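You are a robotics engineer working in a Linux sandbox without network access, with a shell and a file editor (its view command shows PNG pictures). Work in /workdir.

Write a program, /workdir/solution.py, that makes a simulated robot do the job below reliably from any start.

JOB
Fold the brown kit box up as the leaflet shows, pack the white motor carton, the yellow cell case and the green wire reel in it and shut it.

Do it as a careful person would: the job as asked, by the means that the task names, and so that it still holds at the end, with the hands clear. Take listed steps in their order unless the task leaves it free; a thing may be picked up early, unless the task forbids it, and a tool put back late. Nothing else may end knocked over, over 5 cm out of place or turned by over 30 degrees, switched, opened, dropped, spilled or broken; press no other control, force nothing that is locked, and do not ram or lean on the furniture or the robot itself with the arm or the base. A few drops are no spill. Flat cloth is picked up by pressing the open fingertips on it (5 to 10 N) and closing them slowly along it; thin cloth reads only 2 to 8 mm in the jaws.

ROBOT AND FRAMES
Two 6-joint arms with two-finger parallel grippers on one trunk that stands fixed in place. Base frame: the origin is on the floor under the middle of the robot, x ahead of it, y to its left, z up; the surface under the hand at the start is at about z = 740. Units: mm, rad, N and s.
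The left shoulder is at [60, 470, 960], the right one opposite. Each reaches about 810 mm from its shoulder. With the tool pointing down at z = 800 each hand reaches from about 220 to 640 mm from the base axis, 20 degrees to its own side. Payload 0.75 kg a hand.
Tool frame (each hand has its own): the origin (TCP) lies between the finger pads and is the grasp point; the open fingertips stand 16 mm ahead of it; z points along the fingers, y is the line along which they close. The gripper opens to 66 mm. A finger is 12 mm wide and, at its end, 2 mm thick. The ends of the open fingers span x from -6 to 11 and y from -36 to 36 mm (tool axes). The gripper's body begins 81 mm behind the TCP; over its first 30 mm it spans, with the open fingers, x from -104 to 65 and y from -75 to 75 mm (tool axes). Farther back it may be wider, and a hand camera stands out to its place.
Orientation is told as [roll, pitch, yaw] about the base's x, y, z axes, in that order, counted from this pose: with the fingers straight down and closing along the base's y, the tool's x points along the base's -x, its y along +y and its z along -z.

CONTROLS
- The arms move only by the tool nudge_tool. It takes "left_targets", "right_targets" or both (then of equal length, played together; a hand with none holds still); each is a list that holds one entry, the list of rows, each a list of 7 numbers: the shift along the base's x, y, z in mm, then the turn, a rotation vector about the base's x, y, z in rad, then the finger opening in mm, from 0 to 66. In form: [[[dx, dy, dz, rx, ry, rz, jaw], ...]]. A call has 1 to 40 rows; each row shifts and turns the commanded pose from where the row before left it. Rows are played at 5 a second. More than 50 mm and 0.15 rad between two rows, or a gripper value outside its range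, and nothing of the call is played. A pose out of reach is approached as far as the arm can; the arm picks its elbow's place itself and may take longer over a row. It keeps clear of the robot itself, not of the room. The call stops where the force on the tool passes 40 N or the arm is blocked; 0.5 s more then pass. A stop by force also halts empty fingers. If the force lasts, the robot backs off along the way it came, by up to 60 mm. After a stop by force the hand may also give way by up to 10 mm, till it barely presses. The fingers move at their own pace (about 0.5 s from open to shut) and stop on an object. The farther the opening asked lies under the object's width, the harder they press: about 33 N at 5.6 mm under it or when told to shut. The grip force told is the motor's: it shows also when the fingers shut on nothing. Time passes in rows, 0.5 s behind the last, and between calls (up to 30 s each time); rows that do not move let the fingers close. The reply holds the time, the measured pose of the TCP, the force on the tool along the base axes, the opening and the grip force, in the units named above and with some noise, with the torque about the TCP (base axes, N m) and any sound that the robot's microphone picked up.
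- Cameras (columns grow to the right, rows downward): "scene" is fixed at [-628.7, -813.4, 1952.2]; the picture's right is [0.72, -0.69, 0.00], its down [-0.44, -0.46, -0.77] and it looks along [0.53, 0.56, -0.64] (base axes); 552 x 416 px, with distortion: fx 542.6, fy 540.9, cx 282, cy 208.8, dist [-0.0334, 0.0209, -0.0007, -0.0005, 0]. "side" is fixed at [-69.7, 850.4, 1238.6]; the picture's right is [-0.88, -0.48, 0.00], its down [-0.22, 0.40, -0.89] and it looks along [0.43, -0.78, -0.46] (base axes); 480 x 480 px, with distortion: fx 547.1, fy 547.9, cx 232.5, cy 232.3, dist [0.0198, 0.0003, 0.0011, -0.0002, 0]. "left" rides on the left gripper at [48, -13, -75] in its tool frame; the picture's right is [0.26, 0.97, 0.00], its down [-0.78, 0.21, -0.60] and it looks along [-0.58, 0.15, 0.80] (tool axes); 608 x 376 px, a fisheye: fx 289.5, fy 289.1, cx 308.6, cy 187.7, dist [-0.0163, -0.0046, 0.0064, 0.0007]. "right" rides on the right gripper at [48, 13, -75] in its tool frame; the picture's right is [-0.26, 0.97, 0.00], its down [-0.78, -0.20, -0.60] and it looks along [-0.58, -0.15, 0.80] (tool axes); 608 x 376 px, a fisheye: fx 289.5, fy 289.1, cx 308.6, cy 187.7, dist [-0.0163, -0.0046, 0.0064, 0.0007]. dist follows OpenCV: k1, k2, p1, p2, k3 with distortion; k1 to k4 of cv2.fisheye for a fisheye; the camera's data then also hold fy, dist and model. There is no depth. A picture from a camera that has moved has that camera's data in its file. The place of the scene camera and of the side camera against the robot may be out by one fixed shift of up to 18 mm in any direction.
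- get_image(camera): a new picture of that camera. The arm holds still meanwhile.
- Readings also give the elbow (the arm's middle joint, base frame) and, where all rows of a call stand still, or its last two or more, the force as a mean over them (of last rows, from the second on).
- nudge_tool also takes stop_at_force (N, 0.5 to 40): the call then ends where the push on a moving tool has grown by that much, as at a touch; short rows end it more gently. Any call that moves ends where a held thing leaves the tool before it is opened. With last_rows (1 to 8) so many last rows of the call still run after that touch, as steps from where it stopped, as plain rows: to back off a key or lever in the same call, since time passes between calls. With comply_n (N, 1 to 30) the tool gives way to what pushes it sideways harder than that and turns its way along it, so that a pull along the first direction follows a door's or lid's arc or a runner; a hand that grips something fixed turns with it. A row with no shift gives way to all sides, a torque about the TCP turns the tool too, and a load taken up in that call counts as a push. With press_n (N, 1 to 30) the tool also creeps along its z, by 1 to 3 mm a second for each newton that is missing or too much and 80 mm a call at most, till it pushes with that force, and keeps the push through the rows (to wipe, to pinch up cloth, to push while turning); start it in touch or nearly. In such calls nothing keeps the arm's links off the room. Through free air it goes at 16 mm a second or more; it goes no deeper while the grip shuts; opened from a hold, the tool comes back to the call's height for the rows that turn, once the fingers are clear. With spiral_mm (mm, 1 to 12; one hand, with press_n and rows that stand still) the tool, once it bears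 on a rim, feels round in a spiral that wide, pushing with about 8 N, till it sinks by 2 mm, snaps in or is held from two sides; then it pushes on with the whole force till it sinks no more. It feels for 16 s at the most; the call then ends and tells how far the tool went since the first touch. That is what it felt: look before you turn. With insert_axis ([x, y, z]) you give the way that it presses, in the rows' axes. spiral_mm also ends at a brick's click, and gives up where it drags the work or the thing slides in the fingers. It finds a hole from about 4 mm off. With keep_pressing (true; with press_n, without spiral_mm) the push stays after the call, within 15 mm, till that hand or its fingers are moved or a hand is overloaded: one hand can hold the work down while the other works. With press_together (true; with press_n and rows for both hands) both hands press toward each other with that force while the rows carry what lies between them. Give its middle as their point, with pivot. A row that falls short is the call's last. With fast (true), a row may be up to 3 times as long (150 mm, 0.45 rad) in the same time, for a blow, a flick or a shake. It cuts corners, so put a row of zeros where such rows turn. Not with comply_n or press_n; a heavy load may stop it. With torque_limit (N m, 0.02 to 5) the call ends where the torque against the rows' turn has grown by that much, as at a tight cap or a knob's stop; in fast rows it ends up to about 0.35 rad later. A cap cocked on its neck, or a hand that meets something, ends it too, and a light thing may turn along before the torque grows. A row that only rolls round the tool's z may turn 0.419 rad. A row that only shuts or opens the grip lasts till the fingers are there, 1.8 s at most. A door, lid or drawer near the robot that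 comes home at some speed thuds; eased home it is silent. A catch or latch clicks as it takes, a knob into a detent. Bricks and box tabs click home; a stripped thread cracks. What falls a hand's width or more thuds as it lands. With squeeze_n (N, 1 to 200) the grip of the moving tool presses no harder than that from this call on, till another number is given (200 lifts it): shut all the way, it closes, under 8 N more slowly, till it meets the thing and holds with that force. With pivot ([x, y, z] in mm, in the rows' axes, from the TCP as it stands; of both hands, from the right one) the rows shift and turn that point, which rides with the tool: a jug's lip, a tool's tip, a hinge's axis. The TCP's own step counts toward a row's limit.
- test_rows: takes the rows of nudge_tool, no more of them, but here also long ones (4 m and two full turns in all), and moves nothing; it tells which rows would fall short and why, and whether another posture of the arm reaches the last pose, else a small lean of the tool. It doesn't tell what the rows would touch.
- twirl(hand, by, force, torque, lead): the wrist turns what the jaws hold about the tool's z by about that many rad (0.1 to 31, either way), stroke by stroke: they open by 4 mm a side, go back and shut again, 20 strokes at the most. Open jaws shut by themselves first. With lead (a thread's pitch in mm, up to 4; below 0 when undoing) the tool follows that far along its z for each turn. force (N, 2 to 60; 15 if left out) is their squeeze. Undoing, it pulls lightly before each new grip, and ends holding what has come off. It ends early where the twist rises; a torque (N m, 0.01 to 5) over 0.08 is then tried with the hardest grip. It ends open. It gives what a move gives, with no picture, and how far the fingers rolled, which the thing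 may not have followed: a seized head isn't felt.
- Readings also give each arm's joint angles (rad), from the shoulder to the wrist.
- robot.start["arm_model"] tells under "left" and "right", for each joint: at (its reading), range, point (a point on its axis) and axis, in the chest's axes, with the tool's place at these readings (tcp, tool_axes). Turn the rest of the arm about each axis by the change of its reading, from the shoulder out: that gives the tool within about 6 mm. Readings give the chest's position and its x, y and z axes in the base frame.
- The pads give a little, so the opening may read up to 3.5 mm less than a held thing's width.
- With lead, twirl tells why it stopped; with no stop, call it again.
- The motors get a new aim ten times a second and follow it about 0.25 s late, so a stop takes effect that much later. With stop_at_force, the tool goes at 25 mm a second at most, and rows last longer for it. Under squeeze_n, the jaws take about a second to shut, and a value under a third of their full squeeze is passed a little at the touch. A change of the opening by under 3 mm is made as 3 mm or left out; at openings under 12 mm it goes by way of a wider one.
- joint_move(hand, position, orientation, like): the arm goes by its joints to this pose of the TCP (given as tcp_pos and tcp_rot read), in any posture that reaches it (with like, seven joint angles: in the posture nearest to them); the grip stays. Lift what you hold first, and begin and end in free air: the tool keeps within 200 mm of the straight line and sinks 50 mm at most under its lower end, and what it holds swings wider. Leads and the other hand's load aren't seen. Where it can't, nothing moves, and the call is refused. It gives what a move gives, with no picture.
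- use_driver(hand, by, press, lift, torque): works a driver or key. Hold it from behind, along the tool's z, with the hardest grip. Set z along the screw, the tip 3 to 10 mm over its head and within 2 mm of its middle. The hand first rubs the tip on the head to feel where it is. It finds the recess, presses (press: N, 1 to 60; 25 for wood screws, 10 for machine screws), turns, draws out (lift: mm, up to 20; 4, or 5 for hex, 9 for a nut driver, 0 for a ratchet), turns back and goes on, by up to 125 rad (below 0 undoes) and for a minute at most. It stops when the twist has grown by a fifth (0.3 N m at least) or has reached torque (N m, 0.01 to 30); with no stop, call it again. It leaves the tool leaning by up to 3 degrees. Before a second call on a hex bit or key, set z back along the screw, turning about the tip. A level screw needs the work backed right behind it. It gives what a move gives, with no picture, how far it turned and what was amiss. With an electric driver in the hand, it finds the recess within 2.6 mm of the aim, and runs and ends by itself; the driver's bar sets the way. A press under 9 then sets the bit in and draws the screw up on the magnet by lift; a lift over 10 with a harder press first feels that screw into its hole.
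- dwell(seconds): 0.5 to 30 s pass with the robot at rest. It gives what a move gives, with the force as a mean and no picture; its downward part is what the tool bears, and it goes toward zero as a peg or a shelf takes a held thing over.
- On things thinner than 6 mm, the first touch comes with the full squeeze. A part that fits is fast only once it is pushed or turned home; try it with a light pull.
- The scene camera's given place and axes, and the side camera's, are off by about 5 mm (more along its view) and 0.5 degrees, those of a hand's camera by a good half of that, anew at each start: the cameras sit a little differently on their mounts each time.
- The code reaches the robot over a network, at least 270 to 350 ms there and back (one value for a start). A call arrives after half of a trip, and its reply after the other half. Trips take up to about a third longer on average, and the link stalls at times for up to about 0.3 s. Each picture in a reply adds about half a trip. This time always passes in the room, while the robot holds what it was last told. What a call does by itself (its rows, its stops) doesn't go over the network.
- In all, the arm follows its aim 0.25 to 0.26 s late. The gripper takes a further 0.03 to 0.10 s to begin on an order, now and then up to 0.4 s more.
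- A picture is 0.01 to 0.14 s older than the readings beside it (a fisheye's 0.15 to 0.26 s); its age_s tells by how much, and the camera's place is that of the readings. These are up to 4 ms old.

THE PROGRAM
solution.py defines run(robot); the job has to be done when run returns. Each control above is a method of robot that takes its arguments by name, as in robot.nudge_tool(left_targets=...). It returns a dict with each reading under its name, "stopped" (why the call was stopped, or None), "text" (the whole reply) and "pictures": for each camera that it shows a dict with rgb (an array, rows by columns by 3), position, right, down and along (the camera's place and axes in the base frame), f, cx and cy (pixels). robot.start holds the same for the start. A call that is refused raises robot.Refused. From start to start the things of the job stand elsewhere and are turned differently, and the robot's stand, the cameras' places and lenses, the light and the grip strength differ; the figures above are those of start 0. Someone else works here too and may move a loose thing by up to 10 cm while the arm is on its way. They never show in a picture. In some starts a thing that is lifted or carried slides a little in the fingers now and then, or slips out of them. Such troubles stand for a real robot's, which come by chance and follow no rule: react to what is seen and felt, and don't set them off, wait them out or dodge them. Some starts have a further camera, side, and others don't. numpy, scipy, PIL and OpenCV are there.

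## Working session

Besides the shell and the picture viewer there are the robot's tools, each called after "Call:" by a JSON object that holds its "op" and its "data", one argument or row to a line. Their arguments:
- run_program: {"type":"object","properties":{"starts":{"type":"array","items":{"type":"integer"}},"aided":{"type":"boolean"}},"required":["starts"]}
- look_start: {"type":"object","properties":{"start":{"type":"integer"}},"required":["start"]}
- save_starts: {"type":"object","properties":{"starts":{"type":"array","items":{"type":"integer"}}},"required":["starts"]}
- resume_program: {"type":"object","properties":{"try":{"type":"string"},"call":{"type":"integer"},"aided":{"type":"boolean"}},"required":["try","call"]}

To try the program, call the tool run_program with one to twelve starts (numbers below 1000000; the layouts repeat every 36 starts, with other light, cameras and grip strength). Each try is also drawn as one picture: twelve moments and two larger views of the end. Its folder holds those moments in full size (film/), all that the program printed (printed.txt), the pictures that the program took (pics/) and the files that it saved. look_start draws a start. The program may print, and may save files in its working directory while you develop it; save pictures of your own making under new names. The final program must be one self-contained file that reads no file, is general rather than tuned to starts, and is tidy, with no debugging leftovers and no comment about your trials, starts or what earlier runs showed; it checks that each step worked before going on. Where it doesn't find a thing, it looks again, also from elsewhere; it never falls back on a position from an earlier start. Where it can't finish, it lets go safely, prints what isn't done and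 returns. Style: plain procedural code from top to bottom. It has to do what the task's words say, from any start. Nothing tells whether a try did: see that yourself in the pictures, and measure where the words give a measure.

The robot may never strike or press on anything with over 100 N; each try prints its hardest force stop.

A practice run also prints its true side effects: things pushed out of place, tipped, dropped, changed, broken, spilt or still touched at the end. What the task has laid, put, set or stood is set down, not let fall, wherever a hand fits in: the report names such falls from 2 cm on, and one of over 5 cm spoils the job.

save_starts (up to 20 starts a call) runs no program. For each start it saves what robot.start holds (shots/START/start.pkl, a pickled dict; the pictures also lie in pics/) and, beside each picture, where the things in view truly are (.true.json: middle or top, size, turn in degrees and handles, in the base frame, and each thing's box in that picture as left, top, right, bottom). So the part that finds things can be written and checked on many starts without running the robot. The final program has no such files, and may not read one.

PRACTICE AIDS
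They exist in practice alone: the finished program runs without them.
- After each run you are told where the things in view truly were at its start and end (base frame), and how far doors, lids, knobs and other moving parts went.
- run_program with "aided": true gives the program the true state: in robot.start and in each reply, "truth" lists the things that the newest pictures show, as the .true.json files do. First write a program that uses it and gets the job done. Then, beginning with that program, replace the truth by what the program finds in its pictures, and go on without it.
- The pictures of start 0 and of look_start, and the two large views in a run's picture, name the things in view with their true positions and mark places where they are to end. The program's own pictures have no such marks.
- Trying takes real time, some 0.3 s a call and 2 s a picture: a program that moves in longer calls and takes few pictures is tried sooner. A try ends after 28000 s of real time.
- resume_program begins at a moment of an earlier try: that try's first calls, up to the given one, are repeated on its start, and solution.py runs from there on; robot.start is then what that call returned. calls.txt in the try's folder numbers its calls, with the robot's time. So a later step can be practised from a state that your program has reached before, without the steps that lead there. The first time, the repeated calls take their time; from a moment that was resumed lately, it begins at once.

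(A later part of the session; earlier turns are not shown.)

```bash
cd /workdir; cat src/p3_see.py src/p4_find.py
```

```text
# ---------------------------------------------------------------- the box as a model of hinged panels

def cut_blank():
    """For each panel: parent, hinge point, hinge axis, outline, and its edges (o free, h hinge, c cut, - unused)."""
    panels = {
        'base': (None, None, None, [(86.5, -91.5), (86.5, 91.5), (-86.5, 91.5), (-86.5, -91.5)], '----'),
        'front': ('base', (0, -91.5), (-1, 0), [(87.5, -91.5), (-87.5, -91.5), (-87.5, -140.5), (87.5, -140.5)],
                  'hc-c'),
        'top': ('front', (0, -140.5), (-1, 0), [(83, -140.5), (-83, -140.5), (-83, -147.4), (83, -147.4)], '----'),
        'inner': ('top', (0, -147.4), (-1, 0),
                  [(83, -147.4), (-83, -147.4), (-80, -193), (-64, -193), (-63, -196), (-31, -196), (-30, -193),
                   (30, -193), (31, -196), (63, -196), (64, -193), (80, -193)], '-oo-o-o-o-oo'),
        'back': ('base', (0, 91.5), (1, 0), [(-87.5, 91.5), (87.5, 91.5), (87.5, 140.6), (-87.5, 140.6)], 'hc-c'),
        'lid': ('back', (0, 140.6), (1, 0), [(-82, 140.2), (82, 140.2), (82, 313.5), (-82, 313.5)], 'h---'),
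        'flap': ('lid', (0, 313.5), (1, 0), [(-76, 313.5), (76, 313.5), (66, 353.7), (-66, 353.7)], 'hooo')}
    for s, end in ((1, '+'), (-1, '-')):
        for name, parent, point, axis, outline, edges in (
                ('side', 'base', (86.5, 0), (0, -1), [(86.5, 88), (86.5, -88), (135.5, -88), (135.5, 88)], 'h-o-'),
                ('front ear', 'side' + end, (0, -88), (-1, 0),
                 [(133.5, -87.3), (89.5, -87.3), (89.5, -147.5), (122.5, -147.5), (133.5, -127)], 'hcooo'),
                ('back ear', 'side' + end, (0, 88), (1, 0),
                 [(89.5, 88), (134, 88), (134, 126), (122.5, 144.5), (89.5, 144.5)], 'hoooc'),
                ('wing', 'lid', (82, 0), (0, -1),
                 [(82, 304), (82, 147), (95, 151), (110.5, 167.5), (122.5, 190), (122.5, 293)], 'h-oooo')):
            outline = [(s * x, y) for x, y in outline]
            if s < 0:
                outline, edges = outline[1::-1] + outline[:1:-1], edges[0] + edges[:0:-1]
            panels[name + end] = (parent, (s * point[0], point[1]), (axis[0], s * axis[1]), outline, edges)
    return panels


def edge_marks():
    """Points along the blank's edges: their panel, flat place, outward normal and kind of edge."""
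    lines = [('top', (80, -147), (-80, -147), 'h'), ('front', (80, -140), (-80, -140), 'h'),
             ('base', (30, -84.6), (64, -84.6), 'c'), ('base', (-64, -84.6), (-30, -84.6), 'c')]
    for name, (_, _, _, outline, edges) in PANELS.items():
        lines += [(name, a, b, kind) for a, b, kind in zip(outline, outline[1:] + outline[:1], edges) if kind != '-']
    marks = []
    for name, a, b, kind in lines:
        along = np.subtract(b, a)
        count = max(1, int(np.linalg.norm(along) / 8))
        marks += [(list(PANELS).index(name), np.r_[a + along * (i + 0.5) / count, 0],
                   unit([along[1], -along[0], 0]), kind) for i in range(count)]
    return [np.array(column) for column in zip(*marks)]


def panel_map():
    """The flat blank at 1 mm a cell, about cell (400, 400): each cell holds its panel's number, or 255."""
    cells = np.full((800, 800), 255, np.uint8)
    for number, panel in enumerate(PANELS.values()):
        cv2.fillPoly(cells, [np.int32(np.round(panel[3])) + 400], number)
    return cells


PANELS = cut_blank()
MARK_PANEL, MARK_AT, MARK_OUT, MARK_KIND = edge_marks()
PANEL_MAP = panel_map()


def placed(box):
    """For each panel the rotation and the shift that take its flat middle plane to the base frame."""
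    tilted = turn('x', box.get('roll', 0)) @ turn('y', box.get('pitch', 0))
    frames = {'base': (tilted @ turn('z', box['yaw']), np.array([box['x'], box['y'], TABLE + 1.5 + box.get('z', 0)]))}
    for name, (parent, point, axis, _, _) in list(PANELS.items())[1:]:
        axes, origin = frames[parent]
        fold, point = rotation(np.r_[axis, 0] * np.radians(box.get(name, 0))), np.r_[point, 0]
        frames[name] = axes @ fold, origin + axes @ (point - fold @ point)
    return [np.array(column) for column in zip(*frames.values())]


def world(point):
    return turn('z', BOX['yaw']) @ np.asarray(point, float) + [BOX['x'], BOX['y'], TABLE]


def turned(axes):
    return turn('z', BOX['yaw']) @ axes


def local(point, box=BOX):
    return (point - np.array([box['x'], box['y'], TABLE])) @ turn('z', box['yaw'])


# ---------------------------------------------------------------- pictures

def nominal_mount(hand):
    """The camera's place and axes in the tool frame; in the mirrored world its axes are mirrored too."""
    real = SIDE[hand] * LINK['mirror']
    flip = np.diag([1, LINK['mirror'], 1])
    return flip @ [48.2, -12.85 * real, -75.1], flip @ turn('z', 90 - 14.85 * real) @ turn('x', -36.62)


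def camera_pose(hand, q, calibration):
    """Where the camera truly is: the calibration holds six joint offsets and the mount's shift and turn."""
    tcp, tool = forward(hand, q + calibration[:6])
    place, axes = nominal_mount(hand)
    return tcp + tool @ (place + calibration[6:9]), tool @ rotation(calibration[9:]) @ axes


def project(view, points):
    ray = (points - view['eye']) @ view['axes']
    radius = np.hypot(ray[..., 0], ray[..., 1]) + 1e-9
    angle = np.minimum(np.arctan2(radius, ray[..., 2]), 1.5)
    scale = angle * np.polyval(np.r_[view['dist'][::-1], 1], angle ** 2) / radius
    return ray[..., :2] * scale[..., None] * view['focal'] + view['centre']


def sample(image, pixels):
    """The image at these pixels; zero outside it."""
    grid = np.float32(pixels).reshape(len(pixels), -1, 2)
    return cv2.remap(image, grid, None, cv2.INTER_LINEAR).reshape(pixels.shape[:-1] + image.shape[2:])


def table_points(xs, ys, z=TABLE):
    return np.stack(np.meshgrid(xs, ys, [z], indexing='ij'), -1)[:, :, 0]


def make_view(hand, picture):
    """A picture with its camera's pose, its colours against the table's, and its edge filters."""
    flip = np.diag([1, LINK['mirror'], 1])
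    place, axes = nominal_mount(hand)
    tool = flip @ np.array([picture['right'], picture['down'], picture['along']]).T @ axes.T
    q = inverse(hand, flip @ picture['position'] - tool @ place, tool, ARM[hand]['q'])
    view = {'hand': hand, 'q': q, 'dist': np.array(picture['dist']), 'focal': (picture['f'], picture['fy']),
            'centre': (picture['cx'], picture['cy'])}
    view['eye'], view['axes'] = camera_pose(hand, q, ARM[hand]['calibration'])

    logs = np.log(np.float32(picture['rgb']) + 4)
    red, green, blue = cv2.split(cv2.GaussianBlur(logs, (0, 0), 0.9))
    colours = np.dstack([(red + green + blue) / 3, red - blue, red + blue - 2 * green])
    if 'table' not in ARM[hand]:
        seen = sample(colours, project(view, table_points(np.arange(300, 560, 8), np.arange(-460, 500, 8))))
        ARM[hand]['table'] = np.median(seen[seen[..., 0] > np.percentile(seen[..., 0], 98) - 0.7], 0)
    view['light'], view['warmth'], view['hue'] = cv2.split(np.float32(colours - ARM[hand]['table']))

    brightest = ARM[hand]['brightest'] = np.maximum(ARM[hand]['brightest'], view['light'] + view['warmth'])
    view['clear'] = cv2.erode(np.float32(brightest > -0.9), np.ones((9, 9)), borderValue=0)
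    brown = np.float32((np.abs(view['warmth']) < 0.22) & (view['light'] > -1.1))
    view['brown'] = cv2.erode(cv2.morphologyEx(brown, cv2.MORPH_CLOSE, np.ones((7, 7))), np.ones((9, 9))) * view['clear']

    def derivative(image, blur, dx, dy):
        return cv2.Sobel(cv2.GaussianBlur(image, (0, 0), blur), -1, dx, dy, ksize=3) / (8 if dx + dy == 1 else 4)

    light = logs.mean(2)
    view['slopes'] = np.dstack([derivative(image, blur, *order) for image, blur in ((light, 0.8), (view['hue'], 1.3))
                                for order in ((1, 0), (0, 1))])
    view['bends'] = np.dstack([derivative(light, 1.2, *order) for order in ((2, 0), (1, 1), (0, 2))])
    return view


# ---------------------------------------------------------------- finding the box in pictures

def visible_marks(view, box):
    """The edge marks that no panel hides: their numbers, their places on their panels, and whether they lie flat."""
    axes, origins = placed(box)
    own = axes[MARK_PANEL]
    points = np.einsum('nij,nj->ni', own, MARK_AT) + origins[MARK_PANEL]
    to_eye = np.einsum('nji,nj->ni', own, view['eye'] - points)
    flat = (np.einsum('nj,j->n', own[:, :, 2], axes[0, :, 2]) > 0.995) & (points[:, 2] < origins[0, 2] + 25)
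    fold = np.array([box.get(name, 0) for name in PANELS])[MARK_PANEL]
    face = np.sign(to_eye[:, 2])
    outline = (MARK_KIND == 'o') | (MARK_KIND == 'c') & ~flat
    spots = MARK_AT.copy()
    spots[:, 2] = face * np.where(outline & ((to_eye * MARK_OUT).sum(1) > 0), -1.0, 1.5)
    inside = (MARK_KIND == 'h') & (face > 0)
    spots -= MARK_OUT * (inside * 1.5 * np.tan(np.radians(np.clip(fold, 0, 110)) / 2))[:, None]
    spots += MARK_OUT * ((MARK_KIND == 'c') & flat & (MARK_PANEL > 0))[:, None]
    points = np.einsum('nij,nj->ni', own, spots) + origins[MARK_PANEL]
    eyes = np.einsum('pji,pj->pi', axes, view['eye'] - origins)[:, None]
    ends = np.einsum('pji,pnj->pni', axes, points - origins[:, None])
    share = eyes[..., 2:] / (eyes[..., 2:] - ends[..., 2:] + 1e-9)
    cells = np.clip(eyes + share * (ends - eyes) + 400.5, 0, 799).astype(int)
    numbers = np.arange(len(PANELS))[:, None]
    hidden = (PANEL_MAP[cells[..., 1], cells[..., 0]] == numbers) & (numbers != MARK_PANEL)
    hidden &= (share[..., 0] > 0) & (share[..., 0] < 1)
    keep = np.flatnonzero(~hidden.any(0))
    return keep, spots[keep], flat[keep], np.abs(fold[keep]) > 12


def mark_pixels(view, frames, keep, spots):
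    axes, origins = frames
    return project(view, np.einsum('nij,nj->ni', axes[MARK_PANEL[keep]], spots) + origins[MARK_PANEL[keep]])


def edge_search(view, box, reach):
    """How much the picture looks like each mark's edge, at steps of up to reach pixels across that edge."""
    keep, spots, flat, folded = visible_marks(view, box)
    frames, out, kind = placed(box), MARK_OUT[keep], MARK_KIND[keep][:, None]
    pixels = mark_pixels(view, frames, keep, spots)
    along = mark_pixels(view, frames, keep, spots + np.cross([0, 0, 1], out)) - pixels
    across = unit(along[:, ::-1] * [1, -1])
    across *= np.where(((mark_pixels(view, frames, keep, spots + out) - pixels) * across).sum(1) < 0, -1, 1)[:, None]
    steps = np.arange(-reach, reach + 0.1, 0.5 if reach < 10 else 1.0)
    line = pixels[:, None] + steps[:, None] * across[:, None]
    patch = line[:, :, None] + np.linspace(-4, 4, 5)[:, None] * along[:, None, None]
    slopes, bends = sample(view['slopes'], patch).mean(2), sample(view['bends'], patch).mean(2)
    nx, ny = across[:, :1], across[:, 1:]
    step = (slopes[..., 0] * nx + slopes[..., 1] * ny) / 0.04
    hue = -(slopes[..., 2] * nx + slopes[..., 3] * ny) / 0.011
    groove = (bends[..., 0] * nx * nx + 2 * bends[..., 1] * nx * ny + bends[..., 2] * ny * ny) / 0.01
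    lying = np.where(kind == 'o', 0.5 * np.minimum(np.abs(step), 1.6) + 0.7 * np.clip(hue, -1, 1)
                     + 0.2 * np.clip(step, -1, 1), np.clip(groove / np.where(kind == 'h', 1, 2.5), -1, 1.3))
    raised = np.minimum(np.abs(step), 1.1) + 0.3 * np.clip(hue, 0, 1)
    plain = flat[:, None] | (kind == 'h') & ~folded[:, None]
    valid = np.where(plain, sample(view['brown'], line), sample(view['clear'], line)) > 0.9
    use = (valid.mean(1) > 0.5) & (np.linalg.norm(along, axis=1) > 0.25)
    return {'keep': keep[use], 'spots': spots[use], 'pixels': pixels[use], 'across': across[use], 'steps': steps,
            'match': (np.where(plain, lying, raised) * valid)[use]}


def fit_box(views, box, spread, reaches=(12, 6, 3)):
    """Draws the model's edges onto the pictures'. spread tells which of the box's numbers may change, and how far.

    Returns the box, the information matrix of those numbers, and how many marks found their edge of how many in view.
    """
    names, prior = list(spread), np.array(list(spread.values()), float) ** -2
    first = np.array([box.get(name, 0.0) for name in names])
    values = first.copy()

    def with_values(numbers):
        return {**box, **dict(zip(names, numbers))}

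    for reach in reaches:
        searches = [edge_search(view, with_values(values), reach) for view in views]
        match, steps = np.concatenate([s['match'] for s in searches]), searches[0]['steps']

        def shifts(numbers):
            frames = placed(with_values(numbers))
            return np.concatenate([((mark_pixels(view, frames, s['keep'], s['spots']) - s['pixels']) * s['across']).sum(1)
                                   for view, s in zip(views, searches)])

        slope = np.array([shifts(values + 0.1 * e) / 0.1 for e in np.eye(len(names))]).T
        liking = np.exp(4 * np.minimum(match, 1.1) + 1.5 * match) * (match > 0.15)
        move = np.zeros(len(names))
        for width in np.repeat([0.55 * reach, 0.4 * reach, 0.3 * reach], 3):
            miss = steps - (slope @ move)[:, None]
            weights = liking * np.exp(-0.5 * (miss / width) ** 2)
            total = weights.sum(1) + 1e-9
            sure = total / (total + 12 * width / (steps[1] - steps[0]))
            mean = (weights * miss).sum(1) / total
            variance = (weights * miss ** 2).sum(1) / total - mean ** 2
            trust = sure / (0.15 * variance + 0.25 + (0.25 * width) ** 2)
            information = slope.T @ (trust[:, None] * slope)
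            move += np.linalg.solve(information + np.diag(prior),
                                    slope.T @ (trust * mean) - prior * (values + move - first))
        values = values + move
    return with_values(values), information, sure.sum(), len(sure)


def blank_guesses(views):
    """Likely places of the flat blank, which is a shade darker and less yellow than the table; the best first."""
    xs, ys = np.arange(-160, 1000, 5), np.arange(-700, 760, 5)
    grid = table_points(xs, ys)
    card, weight = 0, 0.05
    for view in views:
        pixels = project(view, grid)
        known = sample(view['brown'], pixels)
        shade = sample(cv2.GaussianBlur(view['hue'] / 0.08 - view['light'] / 0.2, (0, 0), 1), pixels) * known
        shade -= cv2.GaussianBlur(shade, (0, 0), 7) / (cv2.GaussianBlur(known, (0, 0), 7) + 1e-3)
        share = known * (400 / np.linalg.norm(grid - view['eye'], axis=-1)) ** 4
        card, weight = card + share * np.clip(shade, -0.3, 0.3), weight + share
    blank = np.float32(PANEL_MAP < 255)
    for x, y, _ in MARK_AT[MARK_KIND != 'o']:
        cv2.circle(blank, (int(x) + 400, int(y) + 400), 5, 1.7, -1)
    blank = cv2.GaussianBlur(blank, (0, 0), 6) - cv2.GaussianBlur(blank, (0, 0), 35)
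    around = table_points(np.arange(-400, 401, 5), np.arange(-400, 401, 5), 0)
    peaks = []
    for yaw in range(0, 360, 3):
        shape = sample(blank, (around @ turn('z', yaw))[..., :2] + 400)
        _, score, _, (column, row) = cv2.minMaxLoc(cv2.matchTemplate(np.float32(card / weight), shape, cv2.TM_CCORR))
        peaks.append((score, xs[row] + 400.0, ys[column] + 400.0, float(yaw)))
    guesses = []
    for _, x, y, yaw in sorted(peaks, reverse=True):
        if all(abs(wrapped(yaw - other['yaw'])) > 12 for other in guesses):
            guesses.append({'x': x, 'y': y, 'yaw': yaw})
    return guesses[:5]


def blank_in_view(view, box):
    """The flat blank's full pose as one camera sees it, which takes in that camera's own error."""
    spread = {'x': 30, 'y': 30, 'z': 12, 'roll': 3, 'pitch': 3, 'yaw': 5}
    starts = [{**box, 'x': box['x'] + dx, 'y': box['y'] + dy} for dx, dy in ((0, 0), (14, 0), (-14, 0), (0, 14), (0, -14))]
    return max((fit_box([view], start, spread, (22, 12, 6, 3)) for start in starts), key=lambda fit: fit[2])


# ---------------------------------------------------------------- finding the items in pictures

ITEMS = {'wire reel': (54, 54, 28), 'motor carton': (78, 36, 30), 'cell case': (74, 42, 22)}


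def likeness(view, name):
    """For each pixel: above zero where it has one of the item's colours, below zero where it is table or card."""
    light, warmth, hue = view['light'], view['warmth'], view['hue']
    yellow = (warmth > 0.25) & (hue < -0.25)
    green = (hue < -0.3) & (warmth < -0.3)
    blue = (warmth < -0.8) & ~green
    pale = (warmth < -0.2) & (light > -0.9) & ~green & ~blue
    brown = (warmth >= -0.2) & ~yellow & (light > -1.5)
    worth = {'wire reel': (-1, 1.5, -2, 1), 'motor carton': (-1, -1, 1.5, 1), 'cell case': (1.3, -1, -1, 0)}[name]
    return np.float32(np.dot(np.dstack([yellow, green, blue, pale]), worth) - brown) * view['clear']


def item_score(view, like, name, pose, floor):
    """How well an item at (x, y, yaw) would fill what has its colours, with table or card all round; 2 is perfect."""
    length, width, height = ITEMS[name]
    rim = np.array([heading(a) for a in range(0, 360, 20)]) if name == 'wire reel' else np.array(
        [(1, 1), (-1, 1), (-1, -1), (1, -1)])
    sums = []
    for margin in (0, 6):
        outline = rim * [length / 2 + margin, width / 2 + margin] @ turn('z', -pose[2])[:2, :2] + pose[:2]
        corners = np.concatenate([np.c_[outline, np.full(len(rim), floor + z)] for z in (0, height)])
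        hull = cv2.convexHull(np.int32(project(view, corners) * 16))
        mask = cv2.fillConvexPoly(np.zeros(like.shape, np.uint8), hull, 1, shift=4)
        sums.append(np.array([cv2.mean(like, mask)[0] * cv2.countNonZero(mask), cv2.contourArea(hull) / 256 + 1]))
    body, ring = sums[0], sums[1] - sums[0]
    return body[0] / body[1] - ring[0] / ring[1]


def find_item(view, name, near=(450, 0), within=620, floor=TABLE):
    """The item's best (x, y, yaw) within so far of a place, and its score."""
    like = likeness(view, name)
    grid = table_points(near[0] + np.arange(-within, within, 4), near[1] + np.arange(-within, within, 4), floor + 20)
    plan = sample(like, project(view, grid))
    blobs = cv2.GaussianBlur(plan, (0, 0), 4) - cv2.GaussianBlur(plan, (0, 0), 11) + 0.5 * cv2.blur(plan, (7, 7))
    blobs *= (np.abs(grid[..., 0] - 480) < 290) & (np.linalg.norm(grid - view['eye'], axis=-1) < 750)
    peaks = np.argwhere((blobs == cv2.dilate(blobs, np.ones((15, 15)))) & (blobs > 0.3))
    best = np.r_[near, 0], 0

    def score(pose):
        return item_score(view, like, name, pose, floor)

    for row, column in sorted(peaks.tolist(), key=lambda cell: -blobs[cell[0], cell[1]])[:5]:
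        pose = max((np.r_[grid[row, column, :2], yaw] for yaw in range(0, 180, 20)), key=score)
        for size in (10, 10, 6, 6, 4, 4, 2, 2, 1, 1, 0.5):
            for axis in turn('z', -pose[2]) * [size, size, 2 * size]:
                pose = max((pose, pose + axis, pose - axis), key=score)
        best = max(best, (pose, score(pose)), key=lambda found: found[1])
    return best
```

```bash
cd /workdir; cat src/p5_look.py; cat dev/harness.py; cat dev/l.sh; cat dev/ed.py
```

```text
# ---------------------------------------------------------------- looking

def both_pictures(spots, toward, tilt, distance):
    travel({hand: watching(hand, spots[hand], toward * SIDE[hand], tilt, distance) for hand in SIDE})
    return [take_picture(hand) for hand in SIDE]


def survey():
    """Finds the flat blank on the table, roughly, looking again from elsewhere if need be."""
    views = []
    for x, y, tilt in ((370, 170, 0), (430, 120, 10), (360, 260, -6)):
        views += both_pictures({hand: (x, y * SIDE[hand]) for hand in SIDE}, 0, tilt, 390)
        for guess in blank_guesses(views):
            fits = [blank_in_view(view, guess) for view in views[-2:]]
            box, _, found, _ = max(fits, key=lambda fit: fit[2] / (fit[3] + 20))
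            if any(fit[2] > 0.84 * fit[3] + 5 for fit in fits):
                BOX.clear()
                BOX.update(dict.fromkeys(list(PANELS)[1:], 0.0), x=box['x'], y=box['y'], yaw=box['yaw'])
                return views
    raise Trouble('the flat box was not found')


def fingertip_pixels(view, calibration):
    """Where the outer corners of the open fingertips show, if the camera sits on its mount as the calibration says."""
    place, axes = nominal_mount(view['hand'])
    on_mount = {**view, 'eye': place + calibration[6:9], 'axes': rotation(calibration[9:]) @ axes}
    return project(on_mount, np.array([[7.3, 34.1, 16.1], [7.3, -34.1, 16.1]]))


def fingertips_seen(view):
    """The same corners in the part of the picture that has always been dark."""
    dark, usual = np.argwhere(ARM[view['hand']]['brightest'] < -0.9)[:, ::-1], fingertip_pixels(view, np.zeros(12))
    corners = []
    for corner, opposite in (usual, usual[::-1]):
        near = dark[np.linalg.norm(dark - corner, axis=1) < 45]
        out = near @ unit(unit(opposite - corner) - [0, 0.8])
        corners.append(near[out > out.max() - 1].mean(0))
    return np.array(corners)


def apparent_pose(view, calibration, place):
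    """The pose in which a view, placed as it is, shows the blank, if this calibration and place are the true ones."""
    eye, axes = camera_pose(view['hand'], view['q'], calibration)
    error = view['axes'] @ axes.T
    middle = view['eye'] + error @ (np.r_[place[:2], TABLE + 1.5] - eye) - [0, 0, TABLE + 1.5]
    return np.r_[middle, Rotation.from_matrix(error @ turn('z', place[2])).as_euler('XYZ', degrees=True)]


def solve_calibration(views):
    """Fits both arms' joint offsets, their cameras' mounts and the blank's place; tells how well each view agrees."""
    sightings = []
    for view in views:
        box, information, found, count = blank_in_view(view, BOX)
        if found > 0.82 * count + 5:
            spread = np.linalg.inv(information + np.eye(6) * 1e-4) * 2 + np.diag([0.5, 0.5, 0.5, 0.1, 0.1, 0.1]) ** 2
            pose = np.array([box[name] for name in ('x', 'y', 'z', 'roll', 'pitch', 'yaw')])
            sightings.append((view, pose, np.linalg.inv(np.linalg.cholesky(spread))))
    usual = np.tile([0.03] * 3 + [0.05] * 3 + [2.5] * 3 + [0.005] * 3, 2)
    fingers = {view['hand']: (view, fingertips_seen(view)) for view in views[:2]}

    def misfits(numbers):
        arms = dict(zip(SIDE, (numbers[:24] * usual).reshape(2, 12)))
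        errors = [apparent_pose(view, arms[view['hand']], numbers[24:]) - pose for view, pose, _ in sightings]
        tips = [(fingertip_pixels(view, arms[hand]) - seen).ravel() / 0.2 for hand, (view, seen) in fingers.items()]
        return np.concatenate([numbers[:24], *tips] + [weigh @ np.r_[error[:5], wrapped(error[5])]
                                                       for error, (_, _, weigh) in zip(errors, sightings)])

    result = least_squares(misfits, np.r_[np.zeros(24), BOX['x'], BOX['y'], BOX['yaw']], loss='soft_l1', f_scale=2)
    BOX.update(zip(('x', 'y', 'yaw'), result.x[24:]))
    for hand, calibration in zip(SIDE, (result.x[:24] * usual).reshape(2, 12)):
        ARM[hand]['calibration'] = calibration
    for view in views:
        view['eye'], view['axes'] = camera_pose(view['hand'], view['q'], ARM[view['hand']]['calibration'])
    return [(view['hand'], np.sqrt(np.mean(error ** 2)))
            for (view, _, _), error in zip(sightings, result.fun[32:].reshape(-1, 6))]


def calibrate():
    """Looks at the flat blank in many postures to learn where the fingertips truly are. Returns the views."""
    for _ in range(3):
        views = survey()
        if abs(wrapped(BOX['yaw'])) < 90:
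            take_over(-LINK['mirror'])
            views = survey()
        ends = {'left': world([0, -20, 0]), 'right': world([0, 190, 0])}
        for hand, s in SIDE.items():
            travel({OTHER[hand]: watching(OTHER[hand], (420, -400 * s), 0, 10, 330)})
            views.append(take_picture(OTHER[hand]))
            spot = np.clip(ends[hand][0], 370, 470), s * np.clip(s * ends[hand][1], 40, 220)
            for toward, tilt, roll, distance in ((0, -22, 0, 250), (-45, 0, 0, 300), (-90, 32, 0, 270), (-100, 0, 0, 220),
                                                 (-90, 25, -90, 250), (0, 15, 0, 210), (-90, 25, 90, 250),
                                                 (50, -15, 0, 260), (100, 0, 0, 230), (70, 25, 0, 260)):
                pose = watching(hand, spot, toward * s, tilt, distance, roll * s)
                if comfortable(hand, *pose[:2]) and pose[0][0] > 285:
                    travel({hand: pose})
                    views.append(take_picture(hand))
        solve_calibration(views)
        agreeing = [hand for hand, misfit in solve_calibration(views) if misfit < 2.5]
        if min(agreeing.count(hand) for hand in SIDE) >= 6:
            LINK['seen'] = dict(BOX)
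            return views
    raise Trouble('the cameras could not be calibrated on the flat box')


def post(hand):
    """Where a hand waits, out of the other's way and with the box in view."""
    return watching(hand, (410, 10 + 140 * SIDE[hand]), -90 * SIDE[hand], 18, 400)


def poses_between(start, goal, step=6):
    """The box's places along a slide to the goal."""
    shift = {'x': goal['x'] - start['x'], 'y': goal['y'] - start['y'], 'yaw': wrapped(goal['yaw'] - start['yaw'])}
    count = int((np.hypot(shift['x'], shift['y']) + 2 * abs(shift['yaw'])) / step) + 1
    return [{key: start[key] + k * shift[key] for key in shift} for k in np.linspace(0, 1, count + 1)[1:]]


def match_score(views, box):
    return sum((edge_search(view, box, 2)['match'].max(1).clip(0, 1.1) - 0.55).sum() for view in views)


def settle(views, box, changed):
    """The box that fits the views best, from this first guess on, and the share of its edges that they show."""
    box = fit_box(views, box, {'x': 15, 'y': 15, 'yaw': 4}, (16, 8, 4))[0]
    for name in changed:
        box = max(({**box, name: angle} for angle in np.arange(-6.0, 120, 3)), key=lambda guess: match_score(views, guess))
    spread = {'x': 10, 'y': 10, 'yaw': 3, **{name: 2 for name in list(PANELS)[1:] if abs(box[name]) > 5}}
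    box, _, found, count = fit_box(views, box, spread, (6, 3))
    return box, found / (count + 10)


def look(*changed):
    """Sees the box from both sides and updates its place and its creases; the named creases may stand anyhow."""
    travel({hand: post(hand) for hand in SIDE})
    views, seen = [take_picture(hand) for hand in SIDE], LINK['seen']
    fits = [settle(views, {**BOX, **place}, changed) for place in poses_between(seen, BOX, 18)]
    box, share = max(fits, key=lambda fit: fit[1])
    LINK['seen'] = dict(box)
    BOX.update(box)
    return views

"""dev wrapper round the final program: logging, truth, resume. MODE: 'truth' replaces what look() finds."""
import sys,pickle,glob,copy,time,traceback; sys.path.insert(0,'/workdir/dev')
import numpy as np, cv2, off, boxm
F=off.load(); H=dict(n=0,rec=[],true=None,items={},pics=0); T0=time.time()
NAMES={'wire reel':'green wire reel','motor carton':'white motor carton','cell case':'yellow cell case'}
OLD={n:n.replace('front ear','fear').replace('back ear','bear') for n in list(F.PANELS)[1:]}
def log(*a):
    with open('log.txt','a') as f: print(*a,file=f)
def f1(v,n=1): return '['+' '.join(f'{a:.{n}f}' for a in v)+']'
def state(): return copy.deepcopy(dict(ARM={h:{k:v for k,v in a.items() if k!='brightest'} for h,a in F.ARM.items()},BOX=F.BOX,ITEM=F.ITEM,mirror=F.LINK['mirror'],true=H['true'],items=H['items'],off=H.get('off'),seen=F.LINK.get('seen')))
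def true_box():
    b=H['true']; m=F.LINK['mirror']
    if not b: return None
    sw=lambda n:n if m>0 or n[-1] not in'+-' else n[:-1]+('-' if n[-1]=='+' else '+')
    return dict(x=b['x'],y=b['y']*m,yaw=np.degrees(b['yaw']) if m>0 else 180-np.degrees(b['yaw']),**{n:np.degrees(b.get(OLD[sw(n)],0)) for n in OLD})
def true_item(n):
    t=H['items'].get(n); m=F.LINK['mirror']; return t and np.array([t['centre'][0],t['centre'][1]*m,t['yaw']*m,t['centre'][2],t['tilt']])
def fresh(n): return OLD[n if F.LINK['mirror']>0 or n[-1] not in'+-' else n[:-1]+('-' if n[-1]=='+' else '+')] in H['fresh']
def take_truth(r):
    if 'truth' in r:
        T={t['name']:t for t in r['truth']}; H['true']=boxm.box_from_truth(T,H['true']); H['T']=T; H.setdefault('fresh',set()).update(k for k,v in boxm.TN.items() if 'brown kit box '+v in T)
        H['items'].update({n:T[m] for n,m in NAMES.items() if m in T})
def where():
    f=[x for x in traceback.extract_stack() if x.filename.endswith('final.py') and x.name not in('follow','travel','lift','work','take_picture','both_pictures','<lambda>','<listcomp>','both')]
    return (f[-1].name+':'+str(f[-1].lineno)) if f else '-'
class Proxy:
    def __init__(s,robot): s.r=robot; s.start=robot.start; s.Refused=robot.Refused
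    def nudge_tool(s,**kw):
        k=H.get('split'); keys=[a for a in kw if a.endswith('_targets')]; n=len(kw[keys[0]][0])
        if not k or any(x.name in('travel','pin','lift') for x in traceback.extract_stack()[-4:]): return s.one(**kw)
        text=''
        for i in range(0,n,k):
            r=s.one(**{**kw,**{a:[kw[a][0][i:i+k]] for a in keys}}); text+=r['text']; s.get_image(H.get('cam','scene')); t=true_box(); log('      row',min(i+k,n),f1([t['x'],t['y'],t['yaw']%360]),angles(t))
            if r['stopped']: break
        return {**r,'text':text}
    def one(s,**kw):
        try: r=s.r.nudge_tool(**kw)
        except s.Refused as e: H['n']+=1; log(H['n'],where(),'REFUSED',str(e)[:200]); raise
        H['n']+=1; F.LINK['reply']=r; out=[]; tb=true_box() if 0 else F.BOX; B=F.turn('z',tb.get('yaw',0))
        for h in F.SIDE:
            if F.real(h)+'_targets' in kw:
                p,R=F.tip_pose(h,F.joints(h)); a,Ra=F.aim(h); f=np.array(r[F.real(h)+'_force'])*[1,F.LINK['mirror'],1]
                out.append(f"{h[0]} {f1(F.local(p) if F.BOX else p)} d{f1((p-a)@B)} r{f1(np.degrees(F.rotvec(R@Ra.T))@B)} F{f1(f@B,0)} g{F.gap(h)}")
        extra=[l for l in r['text'].split('\n') if l and not l.startswith(('t:','left_','right_','chest','left joints','right joints','stop'))]
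        free=any(x.name=='travel' for x in traceback.extract_stack()[-5:])
        log(H['n'],('go ' if free else '')+where(),' | '.join(out),(r['stopped'] or '')[:90],extra or '')
        H['rec'].append(dict(kind='move',n=H['n'],free=free,at=where(),r={k:v for k,v in r.items() if k not in('pictures','truth')},hands=[h for h in F.SIDE if F.real(h)+'_targets' in kw],st=state())); return r
    def dwell(s,**kw): H['n']+=1; return s.r.dwell(**kw)
    def get_image(s,camera):
        r=s.r.get_image(camera=camera); H['n']+=1; take_truth(r); p=dict(r['pictures'][camera]); p['rgb']=cv2.imencode('.png',p['rgb'])[1]
        H['rec'].append(dict(kind='pic',n=H['n'],cam=camera,at=where(),pic=p,st=state(),box=true_box(),items={n:true_item(n) for n in NAMES})); return r
def angles(b,t=None): return ' '.join(f"{OLD[n]}={b[n]:.0f}"+(f"/{t[n]:.0f}"+'?'*(not fresh(n)) if t else '') for n in OLD if abs(b[n])>3 or t and abs(t[n])>3)
def checkpoint():
    H['rec'].append(dict(kind='mark',n=H['n'],st=state(),bright={h:F.ARM[h]['brightest'] for h in F.SIDE} if not any(x['kind']=='mark' for x in H['rec']) else None,r={k:v for k,v in F.LINK['reply'].items() if k not in('pictures','truth')}))
def install(mode):
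    look0,cal0,solve0,find0=F.look,F.calibrate,F.solve_calibration,F.find_item
    def look(*c):
        before=dict(F.BOX); seen=dict(F.LINK['seen']); H['fresh']=set(); v=look0(*c); t=true_box(); b=F.BOX
        H['rec'].append(dict(kind='look',n=H['n'],before=before,after=dict(b),changed=c,true=t,fresh=[n for n in OLD if fresh(n)],seen=seen))
        if t:
            log(H['n'],'LOOK',c,f1([t['x'],t['y'],t['yaw']%360]),'err',f1([b['x']-t['x'],b['y']-t['y'],F.wrapped(b['yaw']-t['yaw'])]),angles(b,t))
            if 'truth' in mode:
                o=H.get('off',np.zeros(2)); e=np.array([b['x']-t['x'],b['y']-t['y']])-o; b.update({n:t[n] for n in OLD if fresh(n)})
                if np.abs(e).max()>5 or abs(F.wrapped(b['yaw']-t['yaw']))>2: log('   LOOK pose replaced'); b.update(x=t['x']+o[0],y=t['y']+o[1],yaw=t['yaw'])
                F.LINK['seen']=dict(b)
        else: log(H['n'],'LOOK',c,f1([b['x'],b['y'],b['yaw']%360]),angles(b))
        checkpoint(); return v
    def solve(views):
        r=solve0(views); t=true_box(); b=F.BOX
        log(H['n'],'CAL',len(views),' '.join(f'{h[0]}{m:.1f}' for h,m in r),'err',t and f1([b['x']-t['x'],b['y']-t['y'],F.wrapped(b['yaw']-t['yaw'])]))
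        if t: H['off']=np.array([b['x']-t['x'],b['y']-t['y']])
        for h in F.SIDE: c=F.ARM[h]['calibration']; log('   ',h,f1(c[:6]*1000),f1(c[6:9]),f1(c[9:]*1000))
        return r
    def find(view,name,*a):
        p,s=find0(view,name,*a); t=true_item(name)
        if a: log(H['n'],'ITEM',name,f1(p),f'{s:.2f}','true',t is not None and f1(t))
        return p,s
    F.look,F.solve_calibration,F.find_item=look,solve,find
def go(robot,mode='',run=None,then=None):
    """run: folder number to resume from (at the robot's current call); then: what to do instead of F.run"""
    install(mode); P=Proxy(robot); take_truth(robot.start)
    try:
        if robot.start['t']>0 and run:
            rec=pickle.load(open(glob.glob(f"/workdir/runs/{run[0]}_start{__import__(chr(111)+chr(115)).getcwd().split(chr(116))[-1]}/rec.pkl")[0],'rb')); marks=[x for x in rec if x['kind']=='mark']; x=[x for x in marks if x['n']==run[1]][-1]; st=x['st']
            F.LINK.update(robot=P,reply=x['r'],heard='',mirror=st['mirror']); F.ARM.update(st['ARM']); F.BOX.update(st['BOX']); F.ITEM.update(st['ITEM']); H.update(n=run[1],true=st['true'],items=st['items'],off=st['off']); F.LINK['seen']=st['seen']
            for h in F.SIDE: F.ARM[h]['brightest']=marks[0]['bright'][h]
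            checkpoint(); then()
        elif then: F.LINK.update(robot=P,reply=robot.start,heard=''); F.take_over(1); then()
        else: F.run(P)
    except F.Trouble as e: log('TROUBLE',e); print('trouble',e)
    except Exception: log(traceback.format_exc()); raise
    finally: log('wall',round(time.time()-T0),'t',F.LINK['reply']['t']); pickle.dump(H['rec'],open('rec.pkl','wb'))
# log of a run without free moves: sh dev/l.sh RUN|- [regex] [lo hi]
python - "$@" <<'P'
import sys,glob,re
d=sorted(glob.glob('/workdir/runs/*'))[-1] if sys.argv[1]=='-' else glob.glob("/workdir/runs/*"+sys.argv[1].replace("/","_start")+("" if "/" in sys.argv[1] else "_*"))[0]
pat=sys.argv[2] if len(sys.argv)>2 else '.'; lo=int(sys.argv[3]) if len(sys.argv)>3 else 0; hi=int(sys.argv[4]) if len(sys.argv)>4 else 99999; print('==',d[14:])
for l in open(d+'/log.txt'):
    w=l.split()
    if not w or not re.search(pat,l) or (w[0].isdigit() and (not lo<=int(w[0])<=hi or (w[1]=='go' and 'go' not in pat and 'stopped' not in l and 'REFUSED' not in l))): continue
    print(re.sub(r'\.0\b','',l.rstrip()).replace('the force on the tool passed its limit','force')[:230])
P
import glob
def sub(old,new,count=1):
    hits=[f for f in sorted(glob.glob('/workdir/src/p*.py')) if old in open(f).read()]
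    assert len(hits)==1,(len(hits),old[:70]); s=open(hits[0]).read(); assert count==0 or s.count(old)==count,(s.count(old),old[:70]); open(hits[0],'w').write(s.replace(old,new))
def func(name,new):
    import re
    for f in sorted(glob.glob('/workdir/src/p*.py')):
        s=open(f).read(); m=re.search(r'^def '+name+r'\(.*?(?=^\S|\Z)',s[:],re.S|re.M)
        if m:
            a=s.index('def '+name+'(') if s.startswith('def '+name+'(') else s.index('\ndef '+name+'(')+1; r=re.search(r'\n(?=\S)',s[a:]); b=a+r.end() if r else len(s)
            tail='\n\n\n' if r else '\n\n'
            open(f,'w').write(s[:a]+(new.strip('\n')+tail if new.strip() else '')+s[b:]); return
    raise KeyError(name)
```

```bash
cd /workdir; cat src/p7_pack.py; sh dev/l.sh 061/8 . 70 130
```

```text
# ---------------------------------------------------------------- the items

def spot_item(views, name):
    place, score = max((find_item(view, name) for view in views), key=lambda found: found[1])
    if score > 1.5:
        ITEM[name] = place
    return score > 1.5


def search_item(name):
    """Looks over the table for an item from one place after another."""
    for x, y, toward, tilt in ((380, 380, 0, 0), (520, 380, 0, 18), (420, 400, 50, 10), (420, 200, 0, 5), (560, 250, -30, 25)):
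        if spot_item(both_pictures({hand: (x, y * SIDE[hand]) for hand in SIDE}, toward, tilt, 360), name):
            return
    raise Trouble(f'the {name} was not found')


def grasp_plan(name, hand, place, goal, headings):
    """The hand's axes at an item and at its goal, with the least lean and twist that the arm takes at both."""
    plans = []
    for tilt in (0, 8, 16, 24, 32):
        for toward in range(-180, 180, 15) if name == 'wire reel' else (place[2], place[2] + 180):
            for roll in (0, 180):
                for final in headings:
                    ends = (np.r_[place[:2], TABLE + 9], lean(toward, tilt, roll)), (goal, lean(final, tilt, roll))
                    if all(comfortable(hand, tip + [0, 0, rise], axes) for tip, axes in ends for rise in (0, 80)):
                        twists = [inverse(hand, tip - axes @ TIP, axes)[5] for tip, axes in ends]
                        plans.append((tilt + 5 * np.abs(twists).sum(), len(plans), ends[0][1], ends[1][1]))
    if not plans:
        raise Trouble(f'the {name} is out of reach')
    return min(plans)[2:]


def carry(name, goal, headings):
    """Looks at an item from close by, takes it across its width and sets it down with the fingertips at the goal."""
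    width = ITEMS[name][1]
    hand = 'left' if ITEM[name][1] > 0 else 'right'
    for _ in range(5):
        here, (grip, final) = np.r_[ITEM[name][:2], TABLE + 9], grasp_plan(name, hand, ITEM[name], goal, headings)
        travel({hand: (*eased(hand, here + [0, 0, 70] - 30 * grip[:, 2], grip), 66), OTHER[hand]: post(OTHER[hand])})
        place, score = find_item(take_picture(hand), name, here[:2], 140)
        if score < 1.3:
            search_item(name)
            continue
        ITEM[name] = place
        if np.linalg.norm(place[:2] - here[:2]) < 15:
            break
    else:
        raise Trouble(f'the {name} was not seen from close by')
    here, (grip, final) = np.r_[ITEM[name][:2], TABLE + 9], grasp_plan(name, hand, ITEM[name], goal, headings)
    travel({hand: (here + [0, 0, 50], grip, 66)}, TABLE + 59)
    follow({hand: [(here + [0, 0, z], grip, 66) for z in (35, 20, 8, 0, 0)] + [(here, grip, 0)] * 6}, squeeze_n=25)

    def check_hold():
        if not width - 8 < gap(hand) < width + 4:
            ARM[hand]['load'] = None
            raise Trouble(f'the {name} is not in the fingers')

    check_hold()
    ARM[hand]['load'] = here, grip
    follow({hand: [(here + [0, 0, z], grip, 0) for z in (3, 8, 14, 14)]})
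    check_hold()
    travel({hand: (goal + [0, 0, 62], final, 0)}, TABLE + 74)
    check_hold()
    follow({hand: [(goal + [0, 0, z], final, 0) for z in (45, 25, 10, 3, 0)] + [(goal, final, 0, (0, 0, -3))] * 2})
    ARM[hand]['load'] = None
    follow({hand: [(goal + [0, 0, z], final, min(66, width + 9)) for z in (0, 0, 0, 12, 35, 60, 90)]}, squeeze_n=200)
    ITEM[name] = np.r_[goal[:2], np.degrees(np.arctan2(final[1, 1], final[0, 1])) + 90]


def in_the_way(place):
    """Whether an item here would meet the blank on its way to the work place, or a hand that folds it there."""
    def near(box, margin, front_margin):
        x, y, _ = local(np.r_[place[:2], TABLE], box)
        return np.hypot(max(abs(x) - 136, 0), max(y - 354, -196 - front_margin - y, 0)) < 43 + margin

    return near(WORK, 30, 25) or any(near(box, 8, 0) for box in poses_between(BOX, WORK, 20) + [BOX])


def free_spot(name, views):
    """The nearest place out of the way where the pictures show bare table."""
    def bare(spot):
        disc = table_points(spot[0] + np.arange(-56, 57, 8), spot[1] + np.arange(-56, 57, 8))
        disc = disc[np.linalg.norm(disc[..., :2] - spot, axis=-1) < 60]
        own = np.linalg.norm(disc[:, :2] - ITEM[name][:2], axis=1) < 70
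        return (own | (np.max([sample(view['brown'], project(view, disc)) for view in views], 0) > 0.5)).all()

    side = np.sign(ITEM[name][1])
    spots = [np.array([x, side * y], float) for x in range(300, 601, 15) for y in range(340, 561, 15)]
    for spot in sorted(spots, key=lambda spot: np.linalg.norm(spot - ITEM[name][:2])):
        apart = min(np.linalg.norm(spot - ITEM[other][:2]) for other in ITEMS if other != name)
        if apart > 105 and not any(in_the_way(spot + [0, dy]) for dy in (-12, 12)) and bare(spot):
            return spot
    raise Trouble(f'there is no free place for the {name}')


def clear_the_way(views):
    for name in ITEMS:
        if not spot_item(views, name):
            search_item(name)
    for name in ITEMS:
        work(f'moving the {name} aside', lambda: not in_the_way(ITEM[name]),
             lambda attempt: carry(name, np.r_[free_spot(name, views), TABLE + 9], (-30, 0, 30)))


def unpacked():
    """The items that do not lie flat on the box's bottom, clear of its walls."""
    travel({'left': watching('left', world([0, 0, 0]), 0, -6, 330)})
    view, loose = take_picture('left'), []
    for name, (length, width, _) in ITEMS.items():
        place, score = find_item(view, name, world([0, 0, 0])[:2], 110, TABLE + 3)
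        if score > 1.3:
            ITEM[name] = place
        c, s = np.abs(heading(place[2] - BOX['yaw']))
        size = np.array([width, width] if name == 'wire reel' else [length * c + width * s, length * s + width * c])
        if score <= 1.3 or (np.abs(local(np.r_[place[:2], TABLE])[:2]) + size / 2 > 76).any():
            loose.append(name)
    return loose


def pack():
    boxes = sorted(list(ITEMS)[1:], key=lambda name: -ITEM[name][1])
    slots = dict(zip(['wire reel'] + boxes, ((0, 42, 12), (32, -24, 12), (-31, -24, 12))))
    loose = list(ITEMS)
    for _ in range(8):
        try:
            carry(loose[0], world(slots[loose[0]]), (BOX['yaw'] - 90,))
        except Trouble as why:
            print(f'packing the {loose[0]}: {why}')
            let_go()
        look()
        loose = unpacked()
        if not loose:
            return travel({'left': post('left')})
    raise Trouble('not in the box: ' + ', '.join(loose))


# ---------------------------------------------------------------- shutting

def lower_lid():
    """Each hand forks a wing: one fingertip behind the lid carries it over while the other pad folds the wing in."""
    forks = np.array([[0.88, -0.12, 0.46, -20, 0, 38], [0.75, 0.05, 0.65, -28, 0, 32.5],
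                      [0.5, 0.25, 0.83, -37, 0, 22.3], [0.5, 0.25, 0.83, -34, 23.4, 13.5]])

    def fork(hand, back, lid, along, x, stage=3, squeeze=0, clear=0, behind=0):
        """The rear fingertip behind the lid; stage tells how far the fork has turned round the lid's edge."""
        s = SIDE[hand]
        wrist, across = np.array([np.interp(stage, range(4), c) for c in forks.T]).reshape(2, 3) * [s, 1, 1]
        z = -unit(wrist)
        y = -s * unit(across - z * (across @ z))
        return pose(on_lid(back, lid, along, 4 + clear) + [s * x, behind, 0] - across / 2,
                    np.column_stack([np.cross(y, z), y, z]), 43, (-s * squeeze, 0, 0))

    def both(keys):
        follow({hand: [fork(hand, *key) for key in keys] for hand in SIDE}, squeeze_n=200)

    def along(back, lid):
        return 100 - 27 * heading(back + lid - 120)[1]

    back, lid = BOX['back'] - 4, BOX['lid'] - 4
    for hand in SIDE:
        travel({hand: fork(hand, back, lid, 135, 120, 0, 0, 0, 12)}, 900)
    both(between([(back, lid, 135, 120, 0, 0, 0, 12), (back, lid, 135, 70, 0, 0, 0, 12), (46, 18, 130, 70, 0.4, 0, 0, 12),
                  (58, 23, 125, 70, 1, 0, 0, 10), (72, 28, 112, 70, 2, 0, 0, 3), (76, 30, 105, 72, 3, 0, 0, 0),
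                  (77, 31, 105, 61, 3, 2, 0, 0), (78, 32, 105, 50, 3, 4, 0, 0)], 4))
    both([(b, l, along(b, l), 50, 3, 4) for b, l in between([(78, 32), (83, 40), (87, 50), (90, 62), (91, 72)], 4)])
    BOX.update({'back': 90, 'lid': 71, 'wing+': 88, 'wing-': 88})
    both([(91, 72, along(91, 72), x, 3, 0, clear)
          for x, clear in ((52, 0), (57, 0), (63, 0), (68, 1), (70, 4), (75, 12), (85, 30), (95, 55))])


def tuck_flap():
    """With one fingertip on the lid, the other pad steers the flap in behind the front wall; then it presses shut."""
    def at(lid, outside=0, clear=0, force=0):
        _, y, z = on_lid(90, lid, 173)
        z += 4.8 + clear - (64.5 - outside) / np.tan(np.radians(lid))
        return pose([42, y + 31.5 - outside, z], lean(180, 42), 66, (0, 0, -force))

    lid = min(BOX['lid'], 73)
    travel({'left': at(lid, 22, 35)}, 900)
    follow({'left': [at(lid, *key) for key in between([(22, 35), (20, 3), (5, 3), (-3, 2)], 3)]
            + [at(angle, -3, 0, 2) for angle in (73, 73, 74, 75, 76, 77, 78, 79, 80, 80)]
            + [at(angle, outside, 0, 3) for angle, outside in ((82, 0), (84, 3), (86, 4), (88, 4), (90, 4))]
            + [at(90, 4, 0, force) for force in (5, 7, 7, 7)]})
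    BOX['lid'] = 89
    lift('left', 70)

== 061_start8
    left [29.6 10.6 -14.3 -76.4 20 41.1] [-1.9 -0.9 4.2] [-5.1 1.1 -5.1]
    right [23 5.3 -4.2 -47.5 -10.8 53.2] [0.1 1.1 0.5] [0.6 -4 1.9]
    left [30 10.7 -14.5 -76.4 20.1 41.5] [-1.9 -0.9 4.2] [-5.1 1 -5.1]
    right [22.7 4.4 -3 -47.2 -11.2 52.7] [0.1 1.1 0.5] [0.4 -4 1.8]
70 LOOK () [418.3 84.9 177.1] err [-0.5 -0.5 0.2]
72 prise_up:846 l [109.9 -55.6 -0.3] d[7.1 -0.6 -2] r[-0.6 -0.6 0.1] F[17 -10 11] g62
73 prise_up:849 l [100.7 -55.9 3.4] d[-2.2 -0.9 -1.8] r[-0.2 -0 -0] F[1 -2 15] g41.8
74 let_go:1235 l [103.1 -55.2 77.7] d[0.2 -0.2 2.5] r[0.2 0.1 0.3] F[1 -1 -5] g53.8
77 LOOK ('side+',) [419.4 84 177.4] err [-0.8 -0.7 0.1] side+=7/1
79 prise_up:846 l [110.3 -55.3 -0.6] d[7.5 -0.3 -2.1] r[-0.4 -0.9 0.3] F[16 -8 11] g62.4
80 prise_up:849 l [107.6 -55.8 4.3] d[4.7 -0.8 -0.7] r[-0.4 -0.7 0] F[13 -7 23] g56.8
81 prise_up:852 l [100.8 -56 10.2] d[-3.6 -1 -3.8] r[0.3 0.7 -0.4] F[2 -2 13] g40.4
82 let_go:1235 l [103.7 -54.9 86.5] d[-0.8 0.1 2.5] r[0.5 0 0.3] F[1 -1 -5] g52.4
85 LOOK ('side+',) [417.8 84.5 177.6] err [-1 -0.9 0.2]
87 prise_up:846 l [109.5 -57.1 -0.3] d[6.6 -2.1 -2.4] r[-1.2 -1 0] F[15 -12 14] g60.4
88 prise_up:849 l [104.6 -55.6 4.7] d[1.7 -0.6 -0.9] r[-0.5 -0.5 0.1] F[11 -10 21] g55.2
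89 prise_up:852 l [102.6 -55.2 13.4] d[1.2 -0.2 -0.9] r[-0.1 -0.4 -0.5] F[11 -5 19] g52
90 prise_up:859 l [105.4 -56 1.3] d[-0.5 -1 -0.8] r[-0.5 -0.2 0.5] F[-0 -2 25] g63.6
91 prise_up:863 l [102.6 -56.1 1.4] d[-3.3 -1.1 -0.7] r[-0.2 0.1 0] F[-4 -0 24] g55
92 prise_up:865 l [97.3 -54.7 19.8] d[3.8 0.3 -3.6] r[-0.3 -0.1 -1.1] F[13 -3 17] g45.2
93 prise_up:868 l [104.1 -53.3 73.4] d[-1.6 1.7 1.9] r[0.3 0.3 0.1] F[0 -0 -4] g59.2
96 LOOK ('side+',) [426 79.6 177.1] err [-0.4 -0.5 0.2] side+=99/26
99 drag_blank:804 l [1.3 -36.5 1.6] d[1.3 -1.5 -1.4] r[-0.1 -0 -0.1] F[2 -1 12] g0 | r [3.7 211.7 1.7] d[3.7 1.7 -1.3] r[0.3 -0.4 0.2] F[8 8 17] g0
100 drag_blank:812 l [-1.8 -35 72.6] d[-1.8 -0 2.6] r[0.2 0.5 0.7] F[0 -0 -5] g0 | r [-1.5 211.3 69.4] d[-1.5 1.3 -0.6] r[-0.2 0.2 -0.2] F[1 1 -5] g0
103 LOOK () [415.9 85.6 178.3] err [-0.3 -0.6 0.2] side+=27/26
105 prise_up:846 l [-105.3 -56.3 2.3] d[-2.4 -1.3 0.5] r[0.3 0.4 0.2] F[-17 8 -1] g59.8
106 prise_up:849 l [-107.3 -56.7 5] d[-4.4 -1.7 -0.3] r[-0 0.6 -0] F[-14 7 13] g53.6
107 prise_up:852 l [-101 -56.2 10.5] d[3.3 -1.2 -3.1] r[-0.4 -0.7 0.7] F[0 1 17] g38.6
108 let_go:1235 l [-103.9 -54.2 83.4] d[0.4 0.8 -0.2] r[-0.2 0.1 0] F[1 -1 -5] g50.4
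111 LOOK ('side-',) [416.8 85.1 178.4] err [-0.8 -0.5 0.1] side+=27/26
113 prise_up:846 l [-106.3 -55.7 3.7] d[-3.5 -0.7 2.2] r[0.3 0.7 -0] F[-17 8 -2] g60.2
114 prise_up:849 l [-108.6 -57.1 5.2] d[-5.7 -2.1 0.2] r[-0 1 0.1] F[-15 7 13] g52.4
115 prise_up:852 l [-102.9 -56.4 10.9] d[2.8 -1.4 -2.3] r[-0.6 -0.4 -0.1] F[-1 2 16] g40
116 let_go:1235 l [-105.2 -53.5 81.9] d[0.5 1.5 -1.3] r[0 0.4 -0.2] F[1 -1 -4] g52
119 LOOK ('side-',) [417.6 84.5 178.3] err [-0.6 -0.6 0.3] side+=27/26
121 prise_up:846 l [-107.4 -56.9 2.8] d[-4.5 -1.9 0.7] r[0.2 0.3 0.2] F[-17 8 -2] g59.8
122 prise_up:849 l [-106.3 -56.9 5] d[-3.4 -1.9 -0.6] r[-0.3 0.3 0] F[-12 5 14] g57.2
123 prise_up:852 l [-99.3 -56.1 10.7] d[3.7 -1.1 -3.9] r[-0.5 -0.7 0.4] F[1 -0 11] g38.6
124 let_go:1235 l [-104.3 -53.9 84.5] d[-1.4 1.1 -0.2] r[-0.1 0.1 0.3] F[1 -1 -5] g50.4
127 LOOK ('side-',) [420.3 83.7 178.1] err [-1.1 -0.7 0.2] side+=25/26
129 prise_up:846 l [-106 -56.7 2.9] d[-3.1 -1.7 1.1] r[0.2 0.5 -0.3] F[-16 8 -1] g59.2
130 prise_up:849 l [-107.7 -57.3 4.7] d[-4.8 -2.3 -0.6] r[-0.4 0.6 -0.1] F[-14 6 12] g52.4
wall 207 t 462.7
```

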